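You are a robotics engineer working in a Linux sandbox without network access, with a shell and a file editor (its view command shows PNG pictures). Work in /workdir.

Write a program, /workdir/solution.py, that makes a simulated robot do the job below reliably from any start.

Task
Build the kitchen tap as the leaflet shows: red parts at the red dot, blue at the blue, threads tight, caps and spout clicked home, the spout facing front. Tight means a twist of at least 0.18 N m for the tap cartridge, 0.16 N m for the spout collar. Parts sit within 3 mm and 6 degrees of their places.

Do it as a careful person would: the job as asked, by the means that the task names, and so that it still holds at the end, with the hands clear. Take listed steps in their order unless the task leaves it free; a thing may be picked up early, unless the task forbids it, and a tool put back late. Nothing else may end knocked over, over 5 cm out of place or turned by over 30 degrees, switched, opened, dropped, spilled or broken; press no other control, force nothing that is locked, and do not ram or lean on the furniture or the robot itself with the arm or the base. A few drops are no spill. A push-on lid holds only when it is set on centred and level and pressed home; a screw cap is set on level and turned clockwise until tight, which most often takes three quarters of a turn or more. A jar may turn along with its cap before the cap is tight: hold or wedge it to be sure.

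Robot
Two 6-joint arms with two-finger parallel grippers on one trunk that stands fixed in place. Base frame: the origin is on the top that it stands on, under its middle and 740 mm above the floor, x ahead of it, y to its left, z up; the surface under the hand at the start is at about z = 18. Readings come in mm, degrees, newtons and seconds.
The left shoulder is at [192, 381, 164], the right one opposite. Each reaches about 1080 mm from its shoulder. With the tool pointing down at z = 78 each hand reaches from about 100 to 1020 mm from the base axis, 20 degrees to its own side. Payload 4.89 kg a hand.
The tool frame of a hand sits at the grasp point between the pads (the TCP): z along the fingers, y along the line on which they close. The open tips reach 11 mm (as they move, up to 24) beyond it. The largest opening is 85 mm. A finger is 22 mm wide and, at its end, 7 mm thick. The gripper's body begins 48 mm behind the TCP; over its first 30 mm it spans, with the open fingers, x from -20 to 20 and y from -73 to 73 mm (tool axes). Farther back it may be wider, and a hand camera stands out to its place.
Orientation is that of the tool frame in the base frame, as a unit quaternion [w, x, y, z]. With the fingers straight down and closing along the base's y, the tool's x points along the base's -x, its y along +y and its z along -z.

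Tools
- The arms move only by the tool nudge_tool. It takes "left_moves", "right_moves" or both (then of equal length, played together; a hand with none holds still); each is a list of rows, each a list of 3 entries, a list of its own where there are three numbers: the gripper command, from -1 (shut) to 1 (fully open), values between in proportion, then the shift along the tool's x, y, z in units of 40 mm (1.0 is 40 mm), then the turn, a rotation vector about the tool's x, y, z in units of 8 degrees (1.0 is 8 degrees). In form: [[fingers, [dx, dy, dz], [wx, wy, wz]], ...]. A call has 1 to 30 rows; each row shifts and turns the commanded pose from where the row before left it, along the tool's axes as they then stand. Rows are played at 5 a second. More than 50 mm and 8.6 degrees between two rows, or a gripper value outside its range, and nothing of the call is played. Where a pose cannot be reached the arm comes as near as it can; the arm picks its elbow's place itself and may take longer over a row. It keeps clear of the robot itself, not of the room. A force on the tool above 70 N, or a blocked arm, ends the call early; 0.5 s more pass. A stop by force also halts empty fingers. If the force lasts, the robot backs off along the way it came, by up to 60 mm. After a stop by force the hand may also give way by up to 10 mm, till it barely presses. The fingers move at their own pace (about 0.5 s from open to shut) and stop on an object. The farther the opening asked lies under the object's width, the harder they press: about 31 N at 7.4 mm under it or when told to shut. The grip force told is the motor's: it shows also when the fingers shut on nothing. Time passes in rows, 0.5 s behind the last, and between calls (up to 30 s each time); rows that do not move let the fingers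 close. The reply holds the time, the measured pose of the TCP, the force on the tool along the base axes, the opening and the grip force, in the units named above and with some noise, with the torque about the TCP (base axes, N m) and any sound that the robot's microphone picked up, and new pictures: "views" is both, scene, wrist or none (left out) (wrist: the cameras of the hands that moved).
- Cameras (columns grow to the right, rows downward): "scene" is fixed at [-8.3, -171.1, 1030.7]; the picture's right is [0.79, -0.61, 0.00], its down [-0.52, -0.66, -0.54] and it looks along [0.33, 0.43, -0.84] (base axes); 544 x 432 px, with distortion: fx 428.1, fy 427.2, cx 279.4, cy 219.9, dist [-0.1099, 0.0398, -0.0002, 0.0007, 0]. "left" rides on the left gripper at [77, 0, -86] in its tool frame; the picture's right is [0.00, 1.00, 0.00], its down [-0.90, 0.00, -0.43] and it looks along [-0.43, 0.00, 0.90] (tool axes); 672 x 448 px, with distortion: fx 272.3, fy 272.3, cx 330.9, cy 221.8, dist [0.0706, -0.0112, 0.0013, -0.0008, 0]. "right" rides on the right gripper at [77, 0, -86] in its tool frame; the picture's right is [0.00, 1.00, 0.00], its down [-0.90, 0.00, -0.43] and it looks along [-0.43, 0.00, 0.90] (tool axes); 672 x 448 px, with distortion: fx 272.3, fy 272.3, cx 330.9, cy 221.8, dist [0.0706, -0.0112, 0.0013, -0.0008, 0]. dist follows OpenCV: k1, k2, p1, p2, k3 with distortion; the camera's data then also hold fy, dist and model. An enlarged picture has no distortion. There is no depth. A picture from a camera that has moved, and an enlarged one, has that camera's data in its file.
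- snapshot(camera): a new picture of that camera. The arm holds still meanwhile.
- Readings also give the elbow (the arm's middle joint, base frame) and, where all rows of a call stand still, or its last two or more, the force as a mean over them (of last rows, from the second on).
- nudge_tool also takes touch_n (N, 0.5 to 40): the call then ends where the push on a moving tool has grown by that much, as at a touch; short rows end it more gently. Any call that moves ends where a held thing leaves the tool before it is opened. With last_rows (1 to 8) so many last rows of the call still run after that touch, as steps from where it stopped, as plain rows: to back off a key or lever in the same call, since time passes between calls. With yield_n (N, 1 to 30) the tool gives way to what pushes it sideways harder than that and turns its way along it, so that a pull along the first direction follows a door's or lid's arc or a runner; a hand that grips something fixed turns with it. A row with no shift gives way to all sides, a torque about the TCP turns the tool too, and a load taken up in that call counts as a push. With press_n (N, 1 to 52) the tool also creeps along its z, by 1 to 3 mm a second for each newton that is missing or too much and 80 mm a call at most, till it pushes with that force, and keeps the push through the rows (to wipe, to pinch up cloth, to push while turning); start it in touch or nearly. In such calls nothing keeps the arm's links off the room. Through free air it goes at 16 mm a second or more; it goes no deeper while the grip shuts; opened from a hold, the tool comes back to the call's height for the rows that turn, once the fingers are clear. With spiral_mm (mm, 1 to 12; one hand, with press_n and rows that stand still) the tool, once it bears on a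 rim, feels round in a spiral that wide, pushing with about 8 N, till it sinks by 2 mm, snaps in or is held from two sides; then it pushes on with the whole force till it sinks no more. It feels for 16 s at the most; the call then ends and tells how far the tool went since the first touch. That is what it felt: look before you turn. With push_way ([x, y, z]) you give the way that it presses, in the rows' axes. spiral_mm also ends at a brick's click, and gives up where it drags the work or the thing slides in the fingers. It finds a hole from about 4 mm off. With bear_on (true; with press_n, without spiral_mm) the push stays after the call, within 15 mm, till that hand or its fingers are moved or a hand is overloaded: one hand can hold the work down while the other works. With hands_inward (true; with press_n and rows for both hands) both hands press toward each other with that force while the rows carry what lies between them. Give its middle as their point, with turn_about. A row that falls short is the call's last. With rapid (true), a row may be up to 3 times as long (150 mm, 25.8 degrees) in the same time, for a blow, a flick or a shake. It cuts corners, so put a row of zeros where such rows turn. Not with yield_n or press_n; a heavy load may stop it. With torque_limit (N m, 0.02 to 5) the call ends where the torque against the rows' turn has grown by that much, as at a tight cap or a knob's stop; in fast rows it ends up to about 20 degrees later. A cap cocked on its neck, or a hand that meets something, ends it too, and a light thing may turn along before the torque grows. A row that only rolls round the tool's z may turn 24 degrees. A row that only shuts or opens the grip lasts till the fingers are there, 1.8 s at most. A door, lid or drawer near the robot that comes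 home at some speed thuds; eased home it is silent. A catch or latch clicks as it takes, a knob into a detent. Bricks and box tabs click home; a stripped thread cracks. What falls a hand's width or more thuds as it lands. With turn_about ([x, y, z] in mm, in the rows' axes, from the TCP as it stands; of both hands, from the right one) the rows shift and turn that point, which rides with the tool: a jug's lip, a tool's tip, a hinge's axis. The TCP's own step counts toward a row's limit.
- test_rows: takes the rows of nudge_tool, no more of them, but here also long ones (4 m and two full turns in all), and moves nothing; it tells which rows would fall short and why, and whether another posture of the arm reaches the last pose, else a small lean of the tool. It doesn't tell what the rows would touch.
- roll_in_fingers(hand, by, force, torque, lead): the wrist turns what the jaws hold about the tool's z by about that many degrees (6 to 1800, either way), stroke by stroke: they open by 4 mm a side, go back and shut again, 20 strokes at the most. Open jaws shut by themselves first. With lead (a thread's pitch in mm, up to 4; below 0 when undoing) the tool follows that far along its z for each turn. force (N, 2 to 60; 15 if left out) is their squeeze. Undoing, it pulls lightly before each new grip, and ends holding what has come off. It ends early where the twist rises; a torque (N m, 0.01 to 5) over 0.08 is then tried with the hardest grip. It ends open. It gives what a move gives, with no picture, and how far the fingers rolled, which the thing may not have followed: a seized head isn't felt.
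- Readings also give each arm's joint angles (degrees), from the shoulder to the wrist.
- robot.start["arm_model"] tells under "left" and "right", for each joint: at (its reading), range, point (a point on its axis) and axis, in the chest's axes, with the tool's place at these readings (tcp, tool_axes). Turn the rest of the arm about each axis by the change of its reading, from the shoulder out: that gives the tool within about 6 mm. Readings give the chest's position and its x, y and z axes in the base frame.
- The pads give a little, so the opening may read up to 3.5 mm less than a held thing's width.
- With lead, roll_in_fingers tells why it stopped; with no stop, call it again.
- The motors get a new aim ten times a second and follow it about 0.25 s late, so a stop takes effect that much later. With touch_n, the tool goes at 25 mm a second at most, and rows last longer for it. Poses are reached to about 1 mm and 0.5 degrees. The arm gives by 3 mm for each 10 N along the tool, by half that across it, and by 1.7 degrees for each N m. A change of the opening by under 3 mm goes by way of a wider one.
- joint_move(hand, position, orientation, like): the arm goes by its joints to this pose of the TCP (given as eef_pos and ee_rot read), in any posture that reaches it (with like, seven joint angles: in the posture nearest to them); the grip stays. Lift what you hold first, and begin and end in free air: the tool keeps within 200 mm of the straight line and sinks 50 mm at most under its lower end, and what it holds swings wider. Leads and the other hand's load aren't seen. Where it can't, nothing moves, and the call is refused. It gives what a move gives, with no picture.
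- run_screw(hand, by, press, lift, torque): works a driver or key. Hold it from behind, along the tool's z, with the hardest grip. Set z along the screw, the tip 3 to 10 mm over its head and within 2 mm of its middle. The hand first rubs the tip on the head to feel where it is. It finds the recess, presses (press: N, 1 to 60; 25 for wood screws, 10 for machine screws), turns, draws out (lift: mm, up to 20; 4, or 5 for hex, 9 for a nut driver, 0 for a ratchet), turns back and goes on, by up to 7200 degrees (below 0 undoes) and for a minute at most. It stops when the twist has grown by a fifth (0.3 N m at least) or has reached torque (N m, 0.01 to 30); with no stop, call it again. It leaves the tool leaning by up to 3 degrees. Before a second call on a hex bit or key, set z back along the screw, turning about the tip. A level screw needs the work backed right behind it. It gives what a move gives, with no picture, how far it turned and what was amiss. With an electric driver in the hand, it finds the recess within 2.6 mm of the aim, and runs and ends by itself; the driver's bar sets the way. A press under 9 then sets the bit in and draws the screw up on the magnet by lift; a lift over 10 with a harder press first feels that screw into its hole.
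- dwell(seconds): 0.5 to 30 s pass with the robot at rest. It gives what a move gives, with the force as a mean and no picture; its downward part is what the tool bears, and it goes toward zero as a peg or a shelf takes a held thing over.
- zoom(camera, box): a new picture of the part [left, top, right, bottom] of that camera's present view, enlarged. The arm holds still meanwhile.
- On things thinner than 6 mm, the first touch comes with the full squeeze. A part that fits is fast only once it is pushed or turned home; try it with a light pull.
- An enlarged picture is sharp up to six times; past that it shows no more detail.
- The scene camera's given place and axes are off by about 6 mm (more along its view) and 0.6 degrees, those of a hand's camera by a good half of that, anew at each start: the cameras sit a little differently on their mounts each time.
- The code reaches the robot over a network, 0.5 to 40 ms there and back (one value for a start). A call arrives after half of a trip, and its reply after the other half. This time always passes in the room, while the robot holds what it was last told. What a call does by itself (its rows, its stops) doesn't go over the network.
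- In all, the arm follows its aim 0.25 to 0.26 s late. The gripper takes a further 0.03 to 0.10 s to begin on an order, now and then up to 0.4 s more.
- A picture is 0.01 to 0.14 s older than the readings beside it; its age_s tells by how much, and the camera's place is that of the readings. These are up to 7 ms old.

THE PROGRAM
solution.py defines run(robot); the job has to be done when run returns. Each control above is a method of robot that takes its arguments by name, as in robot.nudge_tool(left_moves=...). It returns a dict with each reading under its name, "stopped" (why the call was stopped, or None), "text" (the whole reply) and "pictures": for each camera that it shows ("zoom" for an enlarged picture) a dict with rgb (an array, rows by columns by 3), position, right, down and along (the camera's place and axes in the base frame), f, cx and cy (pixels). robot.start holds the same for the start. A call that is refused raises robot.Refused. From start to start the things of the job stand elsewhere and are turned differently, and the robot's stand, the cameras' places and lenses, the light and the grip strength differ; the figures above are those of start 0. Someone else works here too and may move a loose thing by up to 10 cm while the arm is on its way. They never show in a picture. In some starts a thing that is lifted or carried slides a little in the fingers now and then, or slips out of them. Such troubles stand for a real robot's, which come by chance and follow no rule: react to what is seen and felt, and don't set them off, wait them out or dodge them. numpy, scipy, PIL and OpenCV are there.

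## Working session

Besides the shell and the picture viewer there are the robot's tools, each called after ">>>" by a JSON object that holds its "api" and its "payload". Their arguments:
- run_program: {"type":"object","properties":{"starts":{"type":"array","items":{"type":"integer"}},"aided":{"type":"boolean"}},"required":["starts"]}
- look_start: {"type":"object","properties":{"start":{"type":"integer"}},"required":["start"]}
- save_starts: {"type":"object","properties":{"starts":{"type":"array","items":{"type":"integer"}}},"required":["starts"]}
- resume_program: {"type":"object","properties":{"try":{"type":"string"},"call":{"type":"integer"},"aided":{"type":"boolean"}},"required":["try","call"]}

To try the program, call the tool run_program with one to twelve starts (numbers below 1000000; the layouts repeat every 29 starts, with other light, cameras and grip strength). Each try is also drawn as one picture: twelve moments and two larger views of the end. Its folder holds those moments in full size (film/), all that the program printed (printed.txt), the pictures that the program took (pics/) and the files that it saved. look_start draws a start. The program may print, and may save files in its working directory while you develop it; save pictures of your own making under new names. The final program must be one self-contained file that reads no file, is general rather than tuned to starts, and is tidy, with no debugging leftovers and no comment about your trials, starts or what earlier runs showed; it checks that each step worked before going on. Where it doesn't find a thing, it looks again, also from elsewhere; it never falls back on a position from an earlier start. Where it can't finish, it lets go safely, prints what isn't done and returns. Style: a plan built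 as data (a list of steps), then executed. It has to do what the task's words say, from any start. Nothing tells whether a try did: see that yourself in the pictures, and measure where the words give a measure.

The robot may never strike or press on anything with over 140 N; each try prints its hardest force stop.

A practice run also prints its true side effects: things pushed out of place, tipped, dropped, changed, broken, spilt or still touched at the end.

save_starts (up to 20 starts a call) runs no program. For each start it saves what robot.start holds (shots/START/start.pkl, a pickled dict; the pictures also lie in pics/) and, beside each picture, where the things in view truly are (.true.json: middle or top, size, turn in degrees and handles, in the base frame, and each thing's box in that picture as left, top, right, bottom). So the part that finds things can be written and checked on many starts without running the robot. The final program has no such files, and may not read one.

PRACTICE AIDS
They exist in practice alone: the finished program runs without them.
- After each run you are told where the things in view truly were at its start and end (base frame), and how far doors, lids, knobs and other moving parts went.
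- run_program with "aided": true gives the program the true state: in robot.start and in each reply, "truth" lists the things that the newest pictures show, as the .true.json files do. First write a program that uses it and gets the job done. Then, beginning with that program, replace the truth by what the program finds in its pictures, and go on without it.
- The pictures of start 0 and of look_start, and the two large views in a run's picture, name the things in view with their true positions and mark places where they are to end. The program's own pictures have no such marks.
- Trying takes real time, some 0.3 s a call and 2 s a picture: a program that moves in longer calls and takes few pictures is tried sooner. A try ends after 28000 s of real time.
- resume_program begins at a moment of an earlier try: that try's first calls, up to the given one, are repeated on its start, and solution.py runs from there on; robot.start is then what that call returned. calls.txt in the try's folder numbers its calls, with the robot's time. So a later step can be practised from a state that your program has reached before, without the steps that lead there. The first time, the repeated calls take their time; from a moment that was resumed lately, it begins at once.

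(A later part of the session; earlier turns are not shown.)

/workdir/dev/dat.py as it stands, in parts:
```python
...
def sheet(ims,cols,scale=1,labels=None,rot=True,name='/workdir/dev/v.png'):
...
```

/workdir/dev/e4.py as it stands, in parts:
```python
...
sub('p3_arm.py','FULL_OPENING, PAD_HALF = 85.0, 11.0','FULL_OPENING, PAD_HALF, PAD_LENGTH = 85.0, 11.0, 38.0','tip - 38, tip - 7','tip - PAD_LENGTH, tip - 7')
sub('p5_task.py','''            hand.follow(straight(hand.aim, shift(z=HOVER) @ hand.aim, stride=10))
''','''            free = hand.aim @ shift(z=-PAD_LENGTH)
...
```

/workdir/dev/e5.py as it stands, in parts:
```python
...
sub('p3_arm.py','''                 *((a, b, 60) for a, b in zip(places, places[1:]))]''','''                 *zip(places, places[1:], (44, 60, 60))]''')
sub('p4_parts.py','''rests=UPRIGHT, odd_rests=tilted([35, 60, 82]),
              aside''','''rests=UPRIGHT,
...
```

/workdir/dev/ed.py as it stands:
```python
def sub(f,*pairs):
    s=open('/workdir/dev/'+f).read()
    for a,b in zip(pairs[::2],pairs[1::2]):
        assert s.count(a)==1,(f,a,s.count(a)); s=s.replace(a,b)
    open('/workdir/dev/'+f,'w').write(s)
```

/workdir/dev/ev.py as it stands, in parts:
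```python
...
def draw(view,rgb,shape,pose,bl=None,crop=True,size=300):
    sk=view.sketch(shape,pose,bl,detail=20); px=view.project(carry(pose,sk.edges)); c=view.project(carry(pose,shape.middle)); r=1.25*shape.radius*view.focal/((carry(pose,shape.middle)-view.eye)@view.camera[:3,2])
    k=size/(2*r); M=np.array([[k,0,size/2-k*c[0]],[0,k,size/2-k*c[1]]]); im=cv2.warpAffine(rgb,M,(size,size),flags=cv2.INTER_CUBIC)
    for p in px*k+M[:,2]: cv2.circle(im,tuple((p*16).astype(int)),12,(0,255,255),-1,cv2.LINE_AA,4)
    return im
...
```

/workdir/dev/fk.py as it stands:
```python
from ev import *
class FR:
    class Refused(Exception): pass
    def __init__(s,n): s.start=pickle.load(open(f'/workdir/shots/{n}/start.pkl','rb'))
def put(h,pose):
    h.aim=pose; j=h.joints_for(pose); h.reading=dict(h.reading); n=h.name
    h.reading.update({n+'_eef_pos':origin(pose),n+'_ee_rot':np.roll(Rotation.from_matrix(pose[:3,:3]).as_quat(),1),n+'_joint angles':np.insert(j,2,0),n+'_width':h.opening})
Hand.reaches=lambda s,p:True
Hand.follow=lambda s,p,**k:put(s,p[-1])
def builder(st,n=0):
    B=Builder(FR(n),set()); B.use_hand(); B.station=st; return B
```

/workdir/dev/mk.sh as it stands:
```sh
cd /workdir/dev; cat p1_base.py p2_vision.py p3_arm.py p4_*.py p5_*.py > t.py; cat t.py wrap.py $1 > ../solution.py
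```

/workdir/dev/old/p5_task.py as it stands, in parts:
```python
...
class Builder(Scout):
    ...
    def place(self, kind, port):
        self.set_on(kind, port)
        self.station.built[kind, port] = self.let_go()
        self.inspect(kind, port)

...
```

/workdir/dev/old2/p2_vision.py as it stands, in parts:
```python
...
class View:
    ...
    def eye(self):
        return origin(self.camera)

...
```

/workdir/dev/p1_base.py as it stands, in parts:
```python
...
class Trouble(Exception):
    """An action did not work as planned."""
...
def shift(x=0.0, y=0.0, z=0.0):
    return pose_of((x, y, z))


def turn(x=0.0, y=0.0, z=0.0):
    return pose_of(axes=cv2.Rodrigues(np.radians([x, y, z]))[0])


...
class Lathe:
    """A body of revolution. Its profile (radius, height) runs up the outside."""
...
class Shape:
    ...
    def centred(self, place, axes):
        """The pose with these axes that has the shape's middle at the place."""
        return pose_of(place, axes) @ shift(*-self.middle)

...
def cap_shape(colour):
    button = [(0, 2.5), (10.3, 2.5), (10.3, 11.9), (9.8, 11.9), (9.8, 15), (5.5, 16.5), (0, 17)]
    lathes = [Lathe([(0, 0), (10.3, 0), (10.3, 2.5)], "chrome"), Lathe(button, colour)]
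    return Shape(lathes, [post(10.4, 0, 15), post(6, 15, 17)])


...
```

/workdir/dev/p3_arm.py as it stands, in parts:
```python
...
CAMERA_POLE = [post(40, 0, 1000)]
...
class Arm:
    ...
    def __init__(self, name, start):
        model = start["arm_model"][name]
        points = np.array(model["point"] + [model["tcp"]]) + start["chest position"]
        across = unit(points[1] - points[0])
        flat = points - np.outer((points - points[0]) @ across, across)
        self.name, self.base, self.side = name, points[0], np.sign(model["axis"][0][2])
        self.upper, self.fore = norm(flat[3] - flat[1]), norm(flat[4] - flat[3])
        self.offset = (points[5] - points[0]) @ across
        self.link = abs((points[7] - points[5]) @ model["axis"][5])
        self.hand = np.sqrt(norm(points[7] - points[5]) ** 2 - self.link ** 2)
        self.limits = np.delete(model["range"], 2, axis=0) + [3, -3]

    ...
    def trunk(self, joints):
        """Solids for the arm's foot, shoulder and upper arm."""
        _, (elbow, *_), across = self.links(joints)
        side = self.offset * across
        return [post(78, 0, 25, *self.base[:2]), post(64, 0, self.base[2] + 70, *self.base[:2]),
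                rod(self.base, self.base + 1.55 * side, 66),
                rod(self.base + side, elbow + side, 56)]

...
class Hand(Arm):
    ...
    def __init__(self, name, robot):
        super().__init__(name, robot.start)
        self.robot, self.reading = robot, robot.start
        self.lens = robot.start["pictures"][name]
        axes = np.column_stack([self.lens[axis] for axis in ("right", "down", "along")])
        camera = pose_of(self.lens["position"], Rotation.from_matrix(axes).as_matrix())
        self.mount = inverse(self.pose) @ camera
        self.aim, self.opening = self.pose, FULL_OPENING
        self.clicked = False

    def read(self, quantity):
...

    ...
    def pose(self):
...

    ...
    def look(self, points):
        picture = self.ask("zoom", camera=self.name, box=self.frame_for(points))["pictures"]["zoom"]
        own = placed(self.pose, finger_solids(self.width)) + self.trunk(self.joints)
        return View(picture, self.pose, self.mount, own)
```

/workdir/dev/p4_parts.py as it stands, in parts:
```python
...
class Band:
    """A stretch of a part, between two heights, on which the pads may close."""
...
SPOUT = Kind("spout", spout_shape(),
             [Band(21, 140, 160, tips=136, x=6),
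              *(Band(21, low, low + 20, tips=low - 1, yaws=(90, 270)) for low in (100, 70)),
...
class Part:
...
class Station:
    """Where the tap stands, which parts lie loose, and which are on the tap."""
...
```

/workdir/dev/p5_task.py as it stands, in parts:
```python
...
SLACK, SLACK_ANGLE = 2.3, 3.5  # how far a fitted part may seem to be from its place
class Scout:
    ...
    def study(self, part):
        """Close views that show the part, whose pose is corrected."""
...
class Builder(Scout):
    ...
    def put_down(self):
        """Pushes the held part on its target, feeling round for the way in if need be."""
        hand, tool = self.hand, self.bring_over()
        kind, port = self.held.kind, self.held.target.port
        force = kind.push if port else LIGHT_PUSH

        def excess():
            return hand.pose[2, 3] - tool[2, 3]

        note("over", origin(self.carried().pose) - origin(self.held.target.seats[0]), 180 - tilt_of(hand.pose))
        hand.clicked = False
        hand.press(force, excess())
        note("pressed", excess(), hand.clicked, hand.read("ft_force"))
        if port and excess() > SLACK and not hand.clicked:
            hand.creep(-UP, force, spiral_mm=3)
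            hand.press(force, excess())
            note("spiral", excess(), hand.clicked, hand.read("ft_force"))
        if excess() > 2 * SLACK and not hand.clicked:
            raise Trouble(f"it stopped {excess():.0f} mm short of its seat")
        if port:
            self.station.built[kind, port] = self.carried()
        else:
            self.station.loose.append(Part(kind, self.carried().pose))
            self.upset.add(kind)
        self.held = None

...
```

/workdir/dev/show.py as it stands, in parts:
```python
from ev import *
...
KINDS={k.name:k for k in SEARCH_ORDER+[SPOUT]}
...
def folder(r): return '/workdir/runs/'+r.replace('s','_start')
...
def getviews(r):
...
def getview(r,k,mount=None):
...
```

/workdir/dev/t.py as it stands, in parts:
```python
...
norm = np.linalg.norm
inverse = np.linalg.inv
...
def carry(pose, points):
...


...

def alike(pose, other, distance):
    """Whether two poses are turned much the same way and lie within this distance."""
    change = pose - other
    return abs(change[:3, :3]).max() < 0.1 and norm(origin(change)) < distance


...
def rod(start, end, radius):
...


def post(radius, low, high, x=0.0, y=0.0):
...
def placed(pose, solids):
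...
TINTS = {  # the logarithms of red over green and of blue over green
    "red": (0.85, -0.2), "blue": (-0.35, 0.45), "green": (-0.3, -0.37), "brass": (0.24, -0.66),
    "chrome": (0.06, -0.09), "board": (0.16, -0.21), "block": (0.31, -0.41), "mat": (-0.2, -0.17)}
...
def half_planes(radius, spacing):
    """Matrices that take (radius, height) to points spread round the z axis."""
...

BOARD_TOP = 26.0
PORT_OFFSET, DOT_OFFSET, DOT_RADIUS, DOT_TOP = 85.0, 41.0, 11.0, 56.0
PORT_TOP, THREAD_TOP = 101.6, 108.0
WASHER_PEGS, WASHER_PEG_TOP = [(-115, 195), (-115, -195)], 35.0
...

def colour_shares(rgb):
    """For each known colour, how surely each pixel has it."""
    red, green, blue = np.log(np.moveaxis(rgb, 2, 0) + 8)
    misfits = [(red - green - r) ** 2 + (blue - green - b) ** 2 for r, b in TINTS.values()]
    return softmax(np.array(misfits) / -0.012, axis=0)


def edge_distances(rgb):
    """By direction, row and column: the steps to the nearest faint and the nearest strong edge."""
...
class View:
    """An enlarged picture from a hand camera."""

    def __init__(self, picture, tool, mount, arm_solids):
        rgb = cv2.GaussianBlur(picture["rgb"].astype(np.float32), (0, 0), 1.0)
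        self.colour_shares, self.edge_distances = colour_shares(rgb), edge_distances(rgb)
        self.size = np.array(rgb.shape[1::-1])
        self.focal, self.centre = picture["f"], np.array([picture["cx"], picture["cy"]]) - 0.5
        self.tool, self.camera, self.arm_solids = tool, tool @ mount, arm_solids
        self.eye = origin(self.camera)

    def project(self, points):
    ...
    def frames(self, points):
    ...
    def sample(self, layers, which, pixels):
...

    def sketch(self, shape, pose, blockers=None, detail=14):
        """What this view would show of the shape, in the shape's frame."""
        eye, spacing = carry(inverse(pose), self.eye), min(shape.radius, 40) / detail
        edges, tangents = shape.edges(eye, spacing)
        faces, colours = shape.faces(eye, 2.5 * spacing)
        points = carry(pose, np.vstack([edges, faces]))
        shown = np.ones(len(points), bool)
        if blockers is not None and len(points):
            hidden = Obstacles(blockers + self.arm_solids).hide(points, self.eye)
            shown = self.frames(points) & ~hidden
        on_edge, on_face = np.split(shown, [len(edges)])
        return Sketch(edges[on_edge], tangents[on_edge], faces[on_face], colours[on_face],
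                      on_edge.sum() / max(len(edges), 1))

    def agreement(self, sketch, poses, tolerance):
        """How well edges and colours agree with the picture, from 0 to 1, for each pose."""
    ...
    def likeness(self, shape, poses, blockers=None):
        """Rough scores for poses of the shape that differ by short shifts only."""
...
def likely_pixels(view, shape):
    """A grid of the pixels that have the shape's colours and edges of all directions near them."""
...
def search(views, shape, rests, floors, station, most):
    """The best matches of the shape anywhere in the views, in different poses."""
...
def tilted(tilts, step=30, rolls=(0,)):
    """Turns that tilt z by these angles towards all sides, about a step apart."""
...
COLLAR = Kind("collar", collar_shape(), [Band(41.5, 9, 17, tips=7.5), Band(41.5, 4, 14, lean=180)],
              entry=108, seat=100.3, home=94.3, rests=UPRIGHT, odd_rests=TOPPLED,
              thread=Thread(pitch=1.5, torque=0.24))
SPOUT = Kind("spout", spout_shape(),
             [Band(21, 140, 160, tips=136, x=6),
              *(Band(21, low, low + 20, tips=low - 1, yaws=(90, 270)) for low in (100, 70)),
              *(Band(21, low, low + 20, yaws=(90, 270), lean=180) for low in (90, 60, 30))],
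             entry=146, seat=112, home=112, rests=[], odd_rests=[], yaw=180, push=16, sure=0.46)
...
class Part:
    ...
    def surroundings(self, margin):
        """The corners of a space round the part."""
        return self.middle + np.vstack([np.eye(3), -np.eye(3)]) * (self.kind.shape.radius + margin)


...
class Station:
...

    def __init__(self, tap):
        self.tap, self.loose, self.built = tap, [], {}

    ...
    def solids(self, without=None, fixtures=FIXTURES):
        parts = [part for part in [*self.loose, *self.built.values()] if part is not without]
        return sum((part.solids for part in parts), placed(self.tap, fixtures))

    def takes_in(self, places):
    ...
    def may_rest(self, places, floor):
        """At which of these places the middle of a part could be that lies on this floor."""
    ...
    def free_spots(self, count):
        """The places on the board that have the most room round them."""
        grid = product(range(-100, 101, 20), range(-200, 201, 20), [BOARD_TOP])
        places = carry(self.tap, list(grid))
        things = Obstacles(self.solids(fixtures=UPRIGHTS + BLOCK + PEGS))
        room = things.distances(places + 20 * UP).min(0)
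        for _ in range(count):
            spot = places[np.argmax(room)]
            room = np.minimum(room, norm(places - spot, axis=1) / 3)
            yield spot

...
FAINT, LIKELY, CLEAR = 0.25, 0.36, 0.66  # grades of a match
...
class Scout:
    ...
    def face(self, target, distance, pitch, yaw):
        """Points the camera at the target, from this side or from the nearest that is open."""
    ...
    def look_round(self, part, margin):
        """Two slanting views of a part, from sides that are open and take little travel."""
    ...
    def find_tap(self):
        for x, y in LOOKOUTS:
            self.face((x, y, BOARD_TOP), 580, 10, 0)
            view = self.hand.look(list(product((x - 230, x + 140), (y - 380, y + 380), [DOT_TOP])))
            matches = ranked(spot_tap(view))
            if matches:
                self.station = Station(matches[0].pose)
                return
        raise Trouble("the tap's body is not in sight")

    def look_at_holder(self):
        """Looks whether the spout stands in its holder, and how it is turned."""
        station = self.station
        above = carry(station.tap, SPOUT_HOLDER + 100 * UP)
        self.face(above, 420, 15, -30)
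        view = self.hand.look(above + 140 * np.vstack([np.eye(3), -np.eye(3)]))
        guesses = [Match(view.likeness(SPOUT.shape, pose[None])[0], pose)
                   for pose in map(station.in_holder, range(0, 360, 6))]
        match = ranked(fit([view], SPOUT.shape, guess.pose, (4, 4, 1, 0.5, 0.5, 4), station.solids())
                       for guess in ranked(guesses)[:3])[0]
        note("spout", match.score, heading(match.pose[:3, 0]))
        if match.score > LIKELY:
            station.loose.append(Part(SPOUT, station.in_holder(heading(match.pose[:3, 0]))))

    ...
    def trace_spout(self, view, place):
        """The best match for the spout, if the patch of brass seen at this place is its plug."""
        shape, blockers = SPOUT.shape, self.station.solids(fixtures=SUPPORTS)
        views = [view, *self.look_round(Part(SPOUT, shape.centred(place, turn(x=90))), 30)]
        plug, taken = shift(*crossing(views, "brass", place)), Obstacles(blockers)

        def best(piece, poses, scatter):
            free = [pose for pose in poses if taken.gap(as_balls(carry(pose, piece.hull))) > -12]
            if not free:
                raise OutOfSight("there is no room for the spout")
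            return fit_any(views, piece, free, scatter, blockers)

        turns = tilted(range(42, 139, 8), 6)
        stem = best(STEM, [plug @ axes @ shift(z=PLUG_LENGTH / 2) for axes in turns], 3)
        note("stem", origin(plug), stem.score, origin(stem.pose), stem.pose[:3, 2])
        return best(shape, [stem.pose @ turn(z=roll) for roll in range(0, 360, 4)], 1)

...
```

```bash
cd /workdir/runs; for d in 023* 025* 026*; do grep -m1 -H 'in hand spout' $d/log.txt | sed 's/\/log.txt:[0-9]* [0-9]*//; s/in hand spout//' ; done; awk '$1>=421 && $1<445' 026_start88/log.txt | cut -c1-150 | head -12; cd ../dev; OMP_NUM_THREADS=1 python3 show.py 026s97:79 026s93:108 026s88:83
```

```text
023_start13 p82  0.68 [-1.33,0.05,-1.02] [-0.06,-0.19,0.08]
023_start14 p69  0.75 [-0.49,0.06,-0.41] [-0.13,-0.16,0.14]
023_start15 p69  0.70 [-0.96,-0.15,-0.77] [-0.29,-0.49,0.29]
023_start19 p80  0.69 [1.18,-0.15,1.08] [-0.06,1.24,0.03]
023_start20 p88  0.71 [-1.08,-0.01,-0.94] [-0.04,-0.37,0.07]
023_start23 p69  0.69 [-1.67,0.13,-1.44] [-0.2,-0.84,0.25]
023_start4 p70  0.73 [-1.2,0.08,-0.95] [-0.22,-0.03,0.27]
023_start5 p70  0.62 [2.94,-0.14,2.44] [-0.27,2.36,0.31]
023_start7 p70  0.76 [-1.55,0.03,-1.18] [-0.2,-0.33,0.26]
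025_start16 p135  0.45 [0.6,0.01,0.9] 0.45 [-0.01,0.16,-3.95] 0.52 [4.99,0.09,-4.41] 4.03
025_start27 p127  0.67 [-0.32,-0.04,0.26] 0.66 [-0.1,0.03,-3.03] 0.68 [-0.64,-0.02,-0.63] 1.48
026_start103 p71  0.78 [-0.44,0.06,0.39] 0.78 [-0.0,-0.11,-0.03] 0.80 [-0.52,0.01,-0.62] 0.86
026_start108 p80  0.69 [-0.32,0.21,0.26] 0.69 [-0.03,0.36,2.22] 0.70 [-0.22,0.36,2.29] 1.22
026_start112 p69  0.69 [-0.64,-0.08,0.5] 0.70 [-0.07,-0.12,-1.1] 0.71 [-0.24,-0.02,-1.8] 1.52
026_start115 p85  0.67 [0.02,-0.46,-0.06] 0.67 [-0.04,-0.6,1.22] 0.68 [0.41,-0.38,-3.34] 1.42
026_start89 p69  0.72 [0.32,-0.03,-0.35] 0.72 [-0.02,-0.09,-2.69] 0.73 [-0.41,-0.02,-1.51] 2.88
026_start93 p108  0.26 [-0.03,-0.11,0.03] 0.25 [0.0,-0.22,1.66] 0.33 [13.93,-0.12,16.31] 2.92
026_start95 p69  0.68 [-0.75,-0.03,0.54] 0.66 [-0.01,-0.33,-2.68] 0.69 [-1.51,-0.13,-0.09] 0.74
026_start96 p69  0.71 [-0.92,0.17,0.75] 0.72 [-0.11,-0.15,-2.61] 0.73 [-4.19,-0.02,1.47] 3.02
026_start97 p79  0.25 [-0.13,-0.35,0.15] 0.26 [0.0,-0.36,0.22] 0.42 [18.8,-1.85,-35.15] 6.35
026_start98 p71  0.74 [-0.52,-0.07,0.41] 0.76 [-0.02,-0.13,-0.67] 0.77 [-0.24,-0.06,-1.19] 0.92
026_start99 p81  0.70 [-0.44,0.09,0.28] 0.71 [-0.04,0.15,-1.48] 0.72 [0.84,0.1,-3.84] 1.15
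421 922 p83 in hand blue cap 0.91 [0.19,-0.67,0.59] 0.86 [0.1,0.0,1.66] 0.91 [0.05,-0.3,1.1] 9.44
421 922 p83   chose firm
424 927 p84 in hand blue cap 0.91 [-0.05,-0.04,0.0] 0.91 [-0.09,-0.01,0.14] 0.91 [-0.28,-0.09,0.39] 0.97
424 927 p84   chose firm
426 929 p84 over [-0.26,-0.28,15.61] 5.98
428 935 p84 pressed 12.11 False [0.4,-0.4,13.1]
430 954 p84 spiral 12.31 False [1.2,-1.1,13.7]
430 954 p84 TROUBLE it stopped 12 mm short of its seat
430 954 p84 == fit the blue cap at the blue port
435 962 p85 in hand blue cap 0.91 [-0.02,0.02,-0.05] 0.91 [-0.03,0.01,-0.03] 0.91 [-0.31,-0.11,0.46] 0.32
435 962 p85   chose firm
437 964 p85 over [-0.76,-0.08,15.74] 5.29
```

View /workdir/dev/v.png

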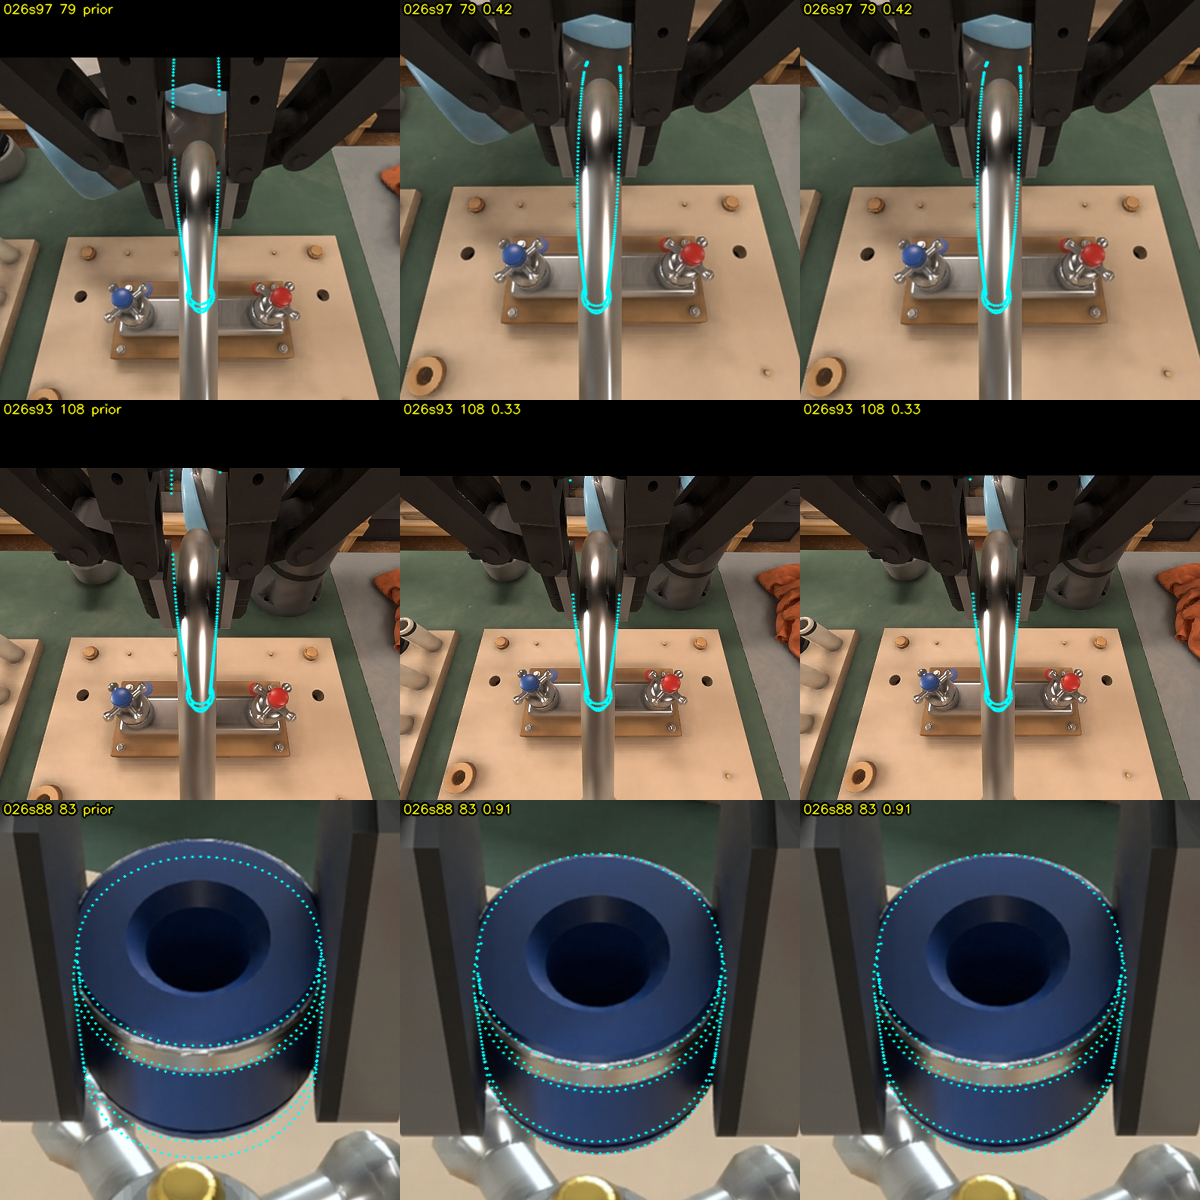

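```bash
cd /workdir/runs; g(){ awk -v a=$2 -v b=$3 '$1>=a && $1<=b' $1/trace.txt | grep -v 'zoom\|test_rows' | cut -d'[' -f1-4 | cut -c1-150; echo; }; g 026_start97 446 461; g 026_start93 512 527; N=$(grep 'closed' 026_start96/log.txt | tail -1 | cut -d' ' -f1); g 026_start96 $N $((N+7)); for d in 026*; do echo -n "$d "; grep closed $d/log.txt | awk '{printf "%s ", $NF}' | cut -c1-100; echo; done; cd ../dev; cat > d3.py <<'E'
from show import *
import re
for d in sorted(glob.glob('/workdir/runs/02[345]*')):
    r=d.split('/')[-1].replace('_start','s'); 
    for l in open(d+'/log.txt'):
        m=re.search(r'p(\d+) study (handle|shroud|collar|\w+ cap) (\S+) (\S+) (\S+) (\S+)',l)
        if m and float(m[3])>.66:
            T=getviews(r)[int(m[1])]['truth']; t=min(T,key=lambda t:norm(np.array(t.get('centre',[0,0,0]))-eval(m[5]))); print(r,m[1],m[2],m[3],m[4],m[6],'true',t.get('tilt'))
    getviews.cache_clear()
E
OMP_NUM_THREADS=1 python3 d3.py
```

```text
446 995.6 dwell {'seconds': 0.5} [466.6,222.6,198.1] [-0.2,-0.3,-0.4] [0.0,0.01,0.01] 34.5 0.0 
447 996.5 nudge_tool {'left_moves': 1} [466.6,222.6,198.2] [-0.1,0.9,0.5] [0.0,0.01,0.0] 21.1 16.8 
448 999.0 nudge_tool {'left_moves': 9, 'touch_n': 20} [466.1,222.9,243.4] [-0.8,-0.2,-2.0] [0.03,0.06,-0.01] 21.1 16.8 
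450 1005.7 nudge_tool {'left_moves': 30} [363.1,423.2,331.8] [-0.4,-0.3,-2.0] [-0.02,-0.01,0.0] 21.1 16.5 
451 1007.6 nudge_tool {'left_moves': 7} [341.8,438.9,325.6] [0.1,0.4,-1.9] [0.01,-0.04,-0.01] 21.1 16.5 
454 1010.3 nudge_tool {'left_moves': 6} [328.9,438.9,364.1] [-1.2,-0.8,-1.9] [0.03,0.01,-0.02] 21.1 16.9 
457 1013.1 nudge_tool {'left_moves': 6} [336.4,441.0,377.8] [0.3,-0.4,-3.4] [0.03,-0.03,-0.01] 21.1 16.2 
460 1016.0 nudge_tool {'left_moves': 6} [345.3,442.3,386.1] [0.0,-0.2,-2.6] [0.02,-0.05,0.03] 21.1 16.3 

512 1198.9 dwell {'seconds': 0.5} [466.3,23.4,197.8] [-0.5,-0.6,-0.4] [0.01,0.01,0.0] 34.1 0.1 
513 1200.3 nudge_tool {'left_moves': 1} [466.3,23.4,197.9] [-0.7,-0.1,0.7] [0.0,0.0,0.0] 20.6 22.1 
514 1202.9 nudge_tool {'left_moves': 9, 'touch_n': 20} [465.7,22.6,243.9] [0.3,0.4,-2.1] [0.05,0.04,-0.05] 20.6 22.9 
516 1208.8 nudge_tool {'left_moves': 26} [342.9,239.6,326.7] [-0.3,0.2,-2.5] [-0.01,-0.05,0.01] 20.6 22.5 
518 1211.3 dwell {'seconds': 1} [342.9,239.6,326.7] [-0.2,0.9,-2.9] [-0.01,0.02,-0.03] 20.6 23.0 
520 1213.1 nudge_tool {'left_moves': 6} [342.2,240.5,326.1] [0.1,0.1,-2.1] [-0.02,-0.03,0.0] 20.6 22.6 
523 1215.9 nudge_tool {'left_moves': 6} [342.1,238.8,336.7] [-0.6,0.3,-1.2] [0.02,-0.03,-0.05] 20.6 22.8 
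526 1218.9 nudge_tool {'left_moves': 6} [340.2,238.5,340.2] [0.2,0.5,-2.9] [0.03,-0.02,0.02] 20.6 22.8 

393 871.1 nudge_tool {'left_moves': 1} [464.3,24.2,200.1] [0.1,-0.2,0.6] [0.0,0.0,0.08] 20.9 22.4 
394 873.7 nudge_tool {'left_moves': 9, 'touch_n': 20} [464.7,24.1,246.5] [-0.4,0.8,-1.7] [0.04,0.05,-0.01] 20.9 22.7 
396 879.5 nudge_tool {'left_moves': 26} [341.9,240.7,325.9] [0.0,0.0,-2.2] [0.01,-0.09,0.01] 20.9 23.0 
399 882.0 nudge_tool {'left_moves': 6} [347.4,240.3,325.0] [0.5,0.2,-2.0] [0.04,-0.06,-0.02] 20.9 22.8 

026_start103 15.8 21.7 44.7 35.7 39.3 39.0 35.6 35.0 43.3 44.3 45.1 45.0 38.9 35.7 44.2 

026_start108 15.0 15.1 30.1 30.1 30.3 29.9 30.2 30.5 30.0 30.3 30.2 31.0 30.3 26.2 29.9 31.0 

026_start112 12.2 9.8 24.4 19.6 19.8 19.6 19.3 19.2 19.4 19.8 20.2 20.1 19.7 19.8 22.5 

026_start115 13.0 12.9 22.8 22.4 21.8 22.2 22.5 22.8 22.8 22.2 22.3 23.2 22.7 22.1 23.0 21.9 

026_start88 14.9 16.2 33.1 33.3 33.1 29.3 24.6 24.9 33.2 33.2 33.5 33.6 0.1 32.8 

026_start89 12.7 12.4 26.4 26.0 26.0 25.8 26.1 19.6 25.8 28.1 25.3 29.2 32.4 25.7 25.9 

026_start93 13.5 15.1 21.3 21.9 22.4 22.6 22.3 22.4 22.7 22.4 22.7 22.1 18.1 22.5 23.0 22.1 

026_start95 19.2 16.8 26.5 27.6 45.2 27.0 27.1 26.4 31.2 31.2 35.2 35.1 35.3 35.3 33.4 

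026_start96 11.2 12.9 22.9 22.8 28.4 22.9 17.4 16.1 22.7 23.0 22.5 22.9 24.3 23.4 22.4 

026_start97 10.5 9.0 19.1 16.1 20.9 16.6 16.3 12.2 20.0 16.4 16.7 0.1 18.4 18.8 17.0 16.8 0.0 

026_start98 15.7 19.3 35.5 35.1 44.9 35.6 34.4 26.8 35.2 35.3 45.2 44.3 35.5 36.0 43.6 

026_start99 14.8 14.6 25.1 24.5 24.5 24.3 19.6 21.7 24.4 24.7 19.8 25.0 24.5 24.6 24.3 

023s13 75 collar 0.91 0.63 0.33 true 0
023s19 47 shroud 0.85 0.66 1.68 true 0
023s20 58 handle 0.84 0.73 0.16 true 0
023s20 65 handle 0.81 0.74 1.93 true 2
024s0 22 collar 0.91 0.64 0.59 true 0
024s1 22 collar 0.91 0.61 0.36 true 0
024s7 22 collar 0.88 0.67 179.61 true 180
024s7 27 collar 0.83 0.77 89.69 true 90
025s16 51 shroud 0.82 0.55 0.85 true 0
025s16 58 shroud 0.81 0.65 1.10 true 0
025s16 73 handle 0.80 0.74 0.16 true 0
025s16 80 handle 0.81 0.75 0.18 true 0
025s16 95 red cap 0.91 0.54 2.42 true 0
025s16 110 blue cap 0.88 0.59 1.51 true 0
025s18 47 shroud 0.81 0.56 179.18 true 180
025s18 54 shroud 0.77 0.45 87.34 true 90
025s18 75 handle 0.79 0.75 0.43 true 0
025s18 84 handle 0.85 0.79 0.29 true 0
025s18 93 handle 0.79 0.74 0.20 true 0
025s18 102 handle 0.86 0.81 0.24 true 0
025s18 111 handle 0.76 0.71 0.68 true 0
025s18 120 handle 0.83 0.77 0.31 true 0
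025s18 129 red cap 0.90 0.54 0.91 true 0
025s18 144 blue cap 0.84 0.49 3.75 true 180
025s27 47 shroud 0.80 0.60 2.55 true 0
025s27 67 handle 0.80 0.74 179.48 true 180
025s27 79 handle 0.87 0.80 0.10 true 0
025s27 94 red cap 0.87 0.84 91.07 true 89
025s27 99 red cap 0.93 0.59 0.77 true 0
025s27 115 blue cap 0.90 0.56 0.61 true 0
```

```bash
cd /workdir/dev; export OMP_NUM_THREADS=1; cat > e6.py <<'E'
from ed import sub
sub('p1_base.py','''    button = [(0, 2.5), (10.3, 2.5), (10.3, 11.9), (9.8, 11.9), (9.8, 15), (5.5, 16.5), (0, 17)]
    lathes = [Lathe([(0, 0), (10.3, 0), (10.3, 2.5)], "chrome"), Lathe(button, colour)]
''','''    underside = [(4.15, 2.5), (4.15, 1.7), (5.9, 0), (10.2, 0), (10.2, 0.3), (4.15, 2.5)]
    button = [(0, 2.5), (10.3, 2.5), (10.3, 11.9), (9.8, 11.9), (9.8, 15), (5.5, 16.5), (0, 17)]
    lathes = [Lathe(underside, colour), Lathe([(10.3, 0.3), (10.3, 2.5)], "chrome"),
              Lathe(button, colour)]
''')
sub('p4_parts.py','''[Band(21, 140, 160, tips=136, x=6),''','''[Band(21, 181, 185, tips=171, x=41),  # over its centre of mass''')
sub('p5_task.py','''            raise Trouble(f"it stopped {excess():.0f} mm short of its seat")
''','''            raise Trouble("it stopped short of its seat")
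        if port and excess() < -4 * SLACK and not hand.clicked:
            raise Trouble("it missed its seat")
''')
E
python3 e6.py; sh mk.sh; cat > d4.py <<'E'
from show import *
from fk import builder
import re
def tap(r):
    m=re.search(r'calibrated.*\[(.*)\] (\S+)',open(folder(r)+'/log.txt').read()); return Station(shift(*eval(m.group(1)))@turn(z=float(m.group(2))))
if __name__=='__main__':
  ims=[];lab=[]
  for r,k in (('025s18',144),('026s88',81),('025s27',94),('025s27',99),('025s16',110),('026s97',67)):
    m=re.search(r'p%d study (\w+ cap) \S+ \S+ (\S+)'%k,open(folder(r)+'/log.txt').read()); kind=KINDS[m[1]]; B=builder(tap(r)); B.upset.add(kind)
    G=[getview(r,q) for q in (k-2,k-1,k)]; B.face=lambda *a:0; B.hand.look=lambda *a:G[0][1]; B.look_round=lambda *a:[G[1][1],G[2][1]]
    sys.modules['t'].note=lambda *w:print(r,*[np.round(x,2) if not isinstance(x,(str,type(None))) else x for x in w])
    p=Part(kind,kind.shape.centred(eval(m[2]),turn())); B.study(p)
    if len(ims)<6:
        for v,V in G: ims.append(draw(V,v['picture']['rgb'],kind.shape,p.pose,[],size=200)); lab.append(r)
  sheet(ims,6,1,lab)
E
python3 d4.py | grep study; cd ../runs; for s in 93 97; do grep 'stem\|suspect spout\|study spout' 026_start$s/log.txt | head -7 | cut -c1-130; done; grep -B7 -A14 'TROUBLE there is no way' 026_start93/log.txt | grep -v ' seen \| from ' | cut -c1-130 | head -14
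```

```text
025s18 study blue cap 0.89 0.84 [114.93 160.8    8.  ] 176.99
026s88 study blue cap 0.9 0.86 [329.41 218.06  33.8 ] 177.18
025s27 study red cap 0.87 0.8 [ 57.61 608.74   9.83] 91.2
025s27 study red cap 0.93 0.8 [328.13  40.04  34.03] 0.98
025s16 study blue cap 0.88 0.76 [237.98 125.27  34.11] 1.43
026s97 study blue cap 0.92 0.79 [399.74 286.61  34.48] 0.64
503 1184 p106 study spout 0.68 0.14 [506.41,-10.37,117.25] 2.20
563 1283 p123 stem [476.44,251.83,43.99] 0.59 [464.88,238.37,54.08] [-0.59,-0.32,0.74]
563 1283 p123   suspect spout 0.54 [389.21,174.71,74.62] 43.14
572 1325 p126 study spout 0.38 0.10 [390.26,173.16,66.52] 46.87
589 1357 p133 stem [219.52,-233.7,22.39] 0.57 [236.18,-221.12,15.15] [1.0,0.0,0.0]
589 1357 p133   suspect spout 0.48 [323.22,-161.63,12.02] 89.92
598 1385 p136 study spout 0.00 0.00 [313.92,-162.5,5.79] 89.92
509 1094 p96 stem [219.37,-32.62,22.37] 0.54 [239.82,-22.07,14.22] [1.0,0.01,0.02]
509 1094 p96   suspect spout 0.46 [325.4,38.42,14.3] 90.29
518 1122 p99 study spout 0.30 0.10 [328.7,39.67,23.55] 87.55
556 1194 p113 stem [349.85,442.31,111.64] 0.30 [352.97,432.24,114.95] [0.51,-0.76,0.41]
556 1194 p113   suspect spout 0.28 [350.75,362.24,188.12] 67.15
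565 1240 p116 study spout 0.16 0.16 [356.46,379.49,208.25] 55.53
582 1271 p123 stem [219.55,-33.51,22.87] 0.51 [239.34,-21.08,15.92] [1.0,0.01,0.01]
387 818 p72 examine blue cap 0.94 [-0.34,-0.01,0.08] [0.2,1.49,-0.47]
387 818 p72 == fit the collar at the middle port
395 828 p76   suspect collar 0.79 [78.18,480.02,22.43] 97.79
398 850 p77 measure collar 0.52 [78.69,484.0,23.29] 114.43 0.00
398 850 p77   suspect collar 0.64 [70.69,482.56,21.83] 92.62
398 850 p77   suspect collar 0.59 [3.99,29.13,21.76] 86.91
401 856 p78 measure collar 0.76 [-2.47,33.75,21.64] 88.76 0.00
401 856 p78 TROUBLE there is no way to take it
401 856 p78 == fit the collar at the middle port
408 870 p80 examine collar 0.47 [-4.02,0.04,-12.61] [0.25,-2.46,0.88]
416 878 p84   suspect collar 0.73 [76.55,479.44,22.4] 96.91
419 901 p85   suspect collar 0.64 [91.11,474.88,22.6] 98.60
422 904 p86   suspect collar 0.62 [3.6,28.61,21.8] 86.72
433 934 p89 study collar 0.44 0.42 [0.46,23.51,40.61] 137.75
```

View /workdir/dev/v.png

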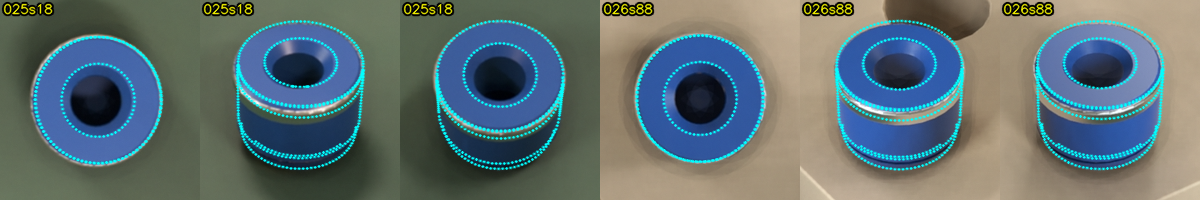

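```bash
cd /workdir/dev; export OMP_NUM_THREADS=1; grep 'collar' ../runs/026_start93/log.txt | cut -c1-110 | sed -n '1,4p;15,24p'; python3 show.py raw 026s93:75,78,123,124 026s97:93,113
```

```text
387 818 p72 == fit the collar at the middle port
395 828 p76   suspect collar 0.79 [78.18,480.02,22.43] 97.79
398 850 p77 measure collar 0.52 [78.69,484.0,23.29] 114.43 0.00
398 850 p77   suspect collar 0.64 [70.69,482.56,21.83] 92.62
444 964 p92 study collar 0.34 0.27 [-7.72,32.34,28.02] 51.03
444 964 p92 measure collar 0.36 [-6.9,29.9,24.96] 51.13 None
444 964 p92   suspect collar 0.60 [-9.66,32.99,22.52] 97.73
444 964 p92   suspect collar 0.59 [0.17,13.67,22.37] 96.45
452 995 p96   seen collar 0.67 [269.52,331.58,35.0] 0.00
461 1013 p99 study collar 0.89 0.59 [269.81,331.6,35.03] 0.25
461 1013 p99 measure collar 0.89 [269.81,331.65,35.07] 0.39 26.00
465 1027 p100 measure collar 0.85 [269.85,331.72,35.04] 0.65 26.00
476 1042 p101 in hand collar 0.51 [0.09,0.22,0.01] 0.51 [0.1,0.16,-0.04] 0.51 [0.2,0.19,-0.21] 0.84
494 1168 p103 examine collar 0.90 [0.08,-0.01,-0.03] [0.54,-0.14,-2.33]
```

View /workdir/dev/v.png

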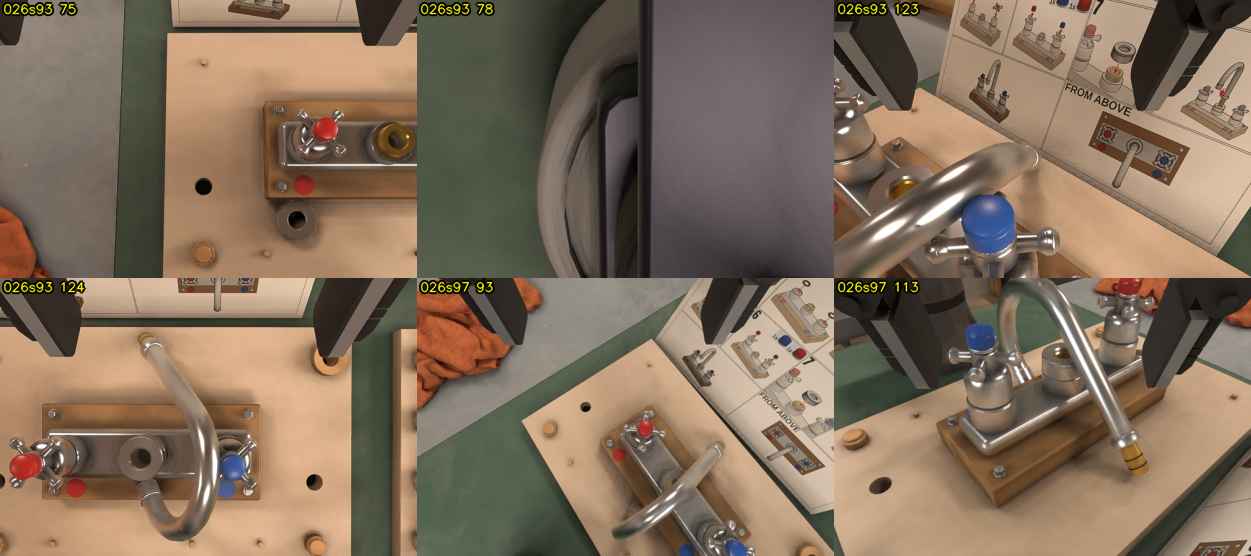

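```bash
cd /workdir/dev; export OMP_NUM_THREADS=1; cat > d5.py <<'E'
from d4 import *
def tint(v,V,P):
    px=V.project(P).astype(int); c=np.log(cv2.GaussianBlur(v['picture']['rgb'].astype(np.float32),(0,0),1)[px[:,1],px[:,0]]+8); return np.median(np.c_[c[:,0]-c[:,1],c[:,2]-c[:,1],np.exp(c[:,1])],0).round(2)
for d in sorted(glob.glob('/workdir/runs/02[36]*')):
    r=d.split('/')[-1].replace('_start','s'); st=tap(r); v,V=getview(r,0)
    print(r,tint(v,V,carry(st.tap,list(product(range(-130,100,20),range(-200,200,20),[26])))[:][V.frames(carry(st.tap,list(product(range(-130,100,20),range(-200,200,20),[26]))))]),end=' | '); getviews.cache_clear()
r='026s93'; st=tap(r); v,V=getview(r,75); pose=shift(269.8,331.6,26)
print('\ncollar',tint(v,V,carry(pose,np.array([16,18])@half_planes(16,3))),V.agreement(V.sketch(COLLAR.shape,pose),pose[None],2).T,V.likeness(COLLAR.shape,pose[None]))
lp=likely_pixels(V,COLLAR.shape); print(norm(lp-V.project(carry(pose,(0,0,9))),axis=1).min(), st.may_rest(carry(pose,[(0,0,9)]),26.))
E
python3 d5.py
```

```text
023s11 [  0.13  -0.18 134.11] | 023s13 [  0.13  -0.21 115.9 ] | 023s14 [  0.18  -0.2  149.87] | 023s15 [  0.17  -0.21 115.74] | 023s19 [  0.15  -0.11 130.85] | 023s20 [  0.16  -0.16 128.11] | 023s23 [  0.11  -0.2  140.48] | 023s4 [  0.16  -0.19 120.45] | 023s5 [  0.18  -0.23 113.13] | 023s6 [  0.16  -0.25 127.92] | 023s7 [  0.18  -0.19 153.54] | 023s9 [  0.08  -0.17 144.88] | 026s103 [  0.18  -0.23 117.19] | 026s108 [  0.15  -0.21 146.54] | 026s112 [  0.17  -0.21 129.04] | 026s115 [  0.18  -0.22 119.21] | 026s88 [  0.11  -0.17 138.58] | 026s89 [  0.16  -0.25 109.57] | 026s93 [  0.22  -0.24 135.85] | 026s95 [  0.15  -0.2  142.09] | 026s96 [  0.15  -0.19 165.07] | 026s97 [  0.19  -0.22 130.95] | 026s98 [  0.15  -0.19 129.44] | 026s99 [  0.16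  -0.19 121.63] | 
collar [ 0.19 -0.2  82.99] [[0.84 0.1 ]] [0.33]
0.6381771606363259 [ True]
```

```bash
cd /workdir/dev; export OMP_NUM_THREADS=1; cat > e7.py <<'E'
from ed import sub
sub('p1_base.py','''    underside = [(4.15, 2.5), (4.15, 1.7), (5.9, 0), (10.2, 0), (10.2, 0.3), (4.15, 2.5)]
    button = [(0, 2.5), (10.3, 2.5), (10.3, 11.9), (9.8, 11.9), (9.8, 15), (5.5, 16.5), (0, 17)]
    lathes = [Lathe(underside, colour), Lathe([(10.3, 0.3), (10.3, 2.5)], "chrome"),
              Lathe(button, colour)]
''','''    underside = [(4.15, 2.5), (4.15, 1.7), (5.9, 0), (9.8, 0), (4.15, 2.5)]
    ring = [(10.3, 0), (10.3, 2.5), (9.8, 2.5), (10.3, 0)]
    button = [(0, 2.5), (10.3, 2.5), (10.3, 11.9), (9.8, 11.9), (9.8, 15), (5.5, 16.5), (0, 17)]
    lathes = [Lathe(underside, colour), Lathe(ring, "chrome", creases=False), Lathe(button, colour)]
''')
sub('p2_vision.py','''def colour_shares(rgb):
    """For each known colour, how surely each pixel has it."""
    red, green, blue = np.log(np.moveaxis(rgb, 2, 0) + 8)
    misfits = [(red - green - r) ** 2 + (blue - green - b) ** 2 for r, b in TINTS.values()]
''','''def colour_shares(tints):
    """For each known colour, how surely each pixel has it."""
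    misfits = [(tints[..., 0] - r) ** 2 + (tints[..., 1] - b) ** 2 for r, b in TINTS.values()]
''','''picture, tool, mount, arm_solids):''','''picture, cast, tool, mount, arm_solids):''',
'''        self.colour_shares, self.edge_distances = colour_shares(rgb), edge_distances(rgb)
''','''        self.tints = np.log((rgb[..., ::2] + 8) / (rgb[..., 1:2] + 8)) - cast
        self.colour_shares, self.edge_distances = colour_shares(self.tints), edge_distances(rgb)
''','''    def sketch(self''','''    def cast(self, points, colour):
        """How far the picture's tints are off, judging by points that mostly have this colour."""
        tints = self.sample(self.tints[None], 0, self.project(points[self.frames(points)]))
        return np.median(tints, axis=0) - np.float32(TINTS[colour])

    def sketch(self''')
sub('p3_arm.py','''        self.mount = inverse(self.pose) @ camera
''','''        self.mount, self.cast = inverse(self.pose) @ camera, 0
''','View(picture, self.pose','View(picture, self.cast, self.pose','''        self.limits =''','''        self.foot = [post(78, 0, 25, *self.base[:2]), post(64, 0, self.base[2] + 70, *self.base[:2])]
        self.limits =''','''[post(78, 0, 25, *self.base[:2]), post(64, 0, self.base[2] + 70, *self.base[:2]),
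                rod(self.base, self.base + 1.55 * side, 66),''','''[*self.foot, rod(self.base, self.base + 1.55 * side, 66),''')
sub('p4_parts.py','''    def __init__(self, tap):
        self.tap, self.loose, self.built = tap, [], {}''','''    def __init__(self, tap, robot_solids):
        self.tap, self.robot_solids, self.loose, self.built = tap, robot_solids, [], {}''','placed(self.tap, fixtures))\n','placed(self.tap, fixtures)) + self.robot_solids\n')
sub('p5_task.py','''                self.station = Station(matches[0].pose)
''','''                tap = matches[0].pose
                self.station = Station(tap, CAMERA_POLE + self.hand.foot + self.idle_hand.foot)
                self.hand.cast = view.cast(carry(tap, BOARD_GRID), "board")
''','''        views = [view, *self.look_round(Part(SPOUT, shape.centred(place, turn(x=90))), 30)]
''','''        views = [view]
        for viewpoint in WIDE_VIEWS:
            self.face(place, *viewpoint)
            views.append(self.hand.look(around(place, 1.5 * shape.radius)))
''','tilted(range(42, 139, 8), 6)','tilted(range(26, 147, 8), 6)','above + 140 * np.vstack([np.eye(3), -np.eye(3)])','around(above, 140)',
'''
FAINT,''','''WIDE_VIEWS = [(420, 25, 80), (420, 25, -80)]

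FAINT,''')
sub('p4_parts.py','''        """The corners of a space round the part."""
        return self.middle + np.vstack([np.eye(3), -np.eye(3)]) * (self.kind.shape.radius + margin)''','''        return around(self.middle, self.kind.shape.radius + margin)''',
'''        grid = product(range(-100, 101, 20), range(-200, 201, 20), [BOARD_TOP])
        places = carry(self.tap, list(grid))
''','''        places = carry(self.tap, BOARD_GRID)
''')
sub('p1_base.py','''BOARD_TOP = 26.0
''','''BOARD_TOP = 26.0
BOARD_GRID = list(product(range(-100, 101, 20), range(-200, 201, 20), [BOARD_TOP]))
''','''def alike(''','''def around(place, reach):
    """The corners of a space round the place."""
    return place + reach * np.vstack([np.eye(3), -np.eye(3)])


def alike(''')
E
python3 e7.py; sh mk.sh; grep -n "foot" t.py | head
```

```text
783:        self.foot = [post(78, 0, 25, *self.base[:2]), post(64, 0, self.base[2] + 70, *self.base[:2])]
828:        """Solids for the arm's foot, shoulder and upper arm."""
831:        return [*self.foot, rod(self.base, self.base + 1.55 * side, 66),
861:        """The pose lifted to this height, on a line that may slant away from the arm's foot."""
1456:                self.station = Station(tap, CAMERA_POLE + self.hand.foot + self.idle_hand.foot)
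1639:LEAST_REACH = 230.0  # nearer than this to its own foot, an arm is in its own way
```

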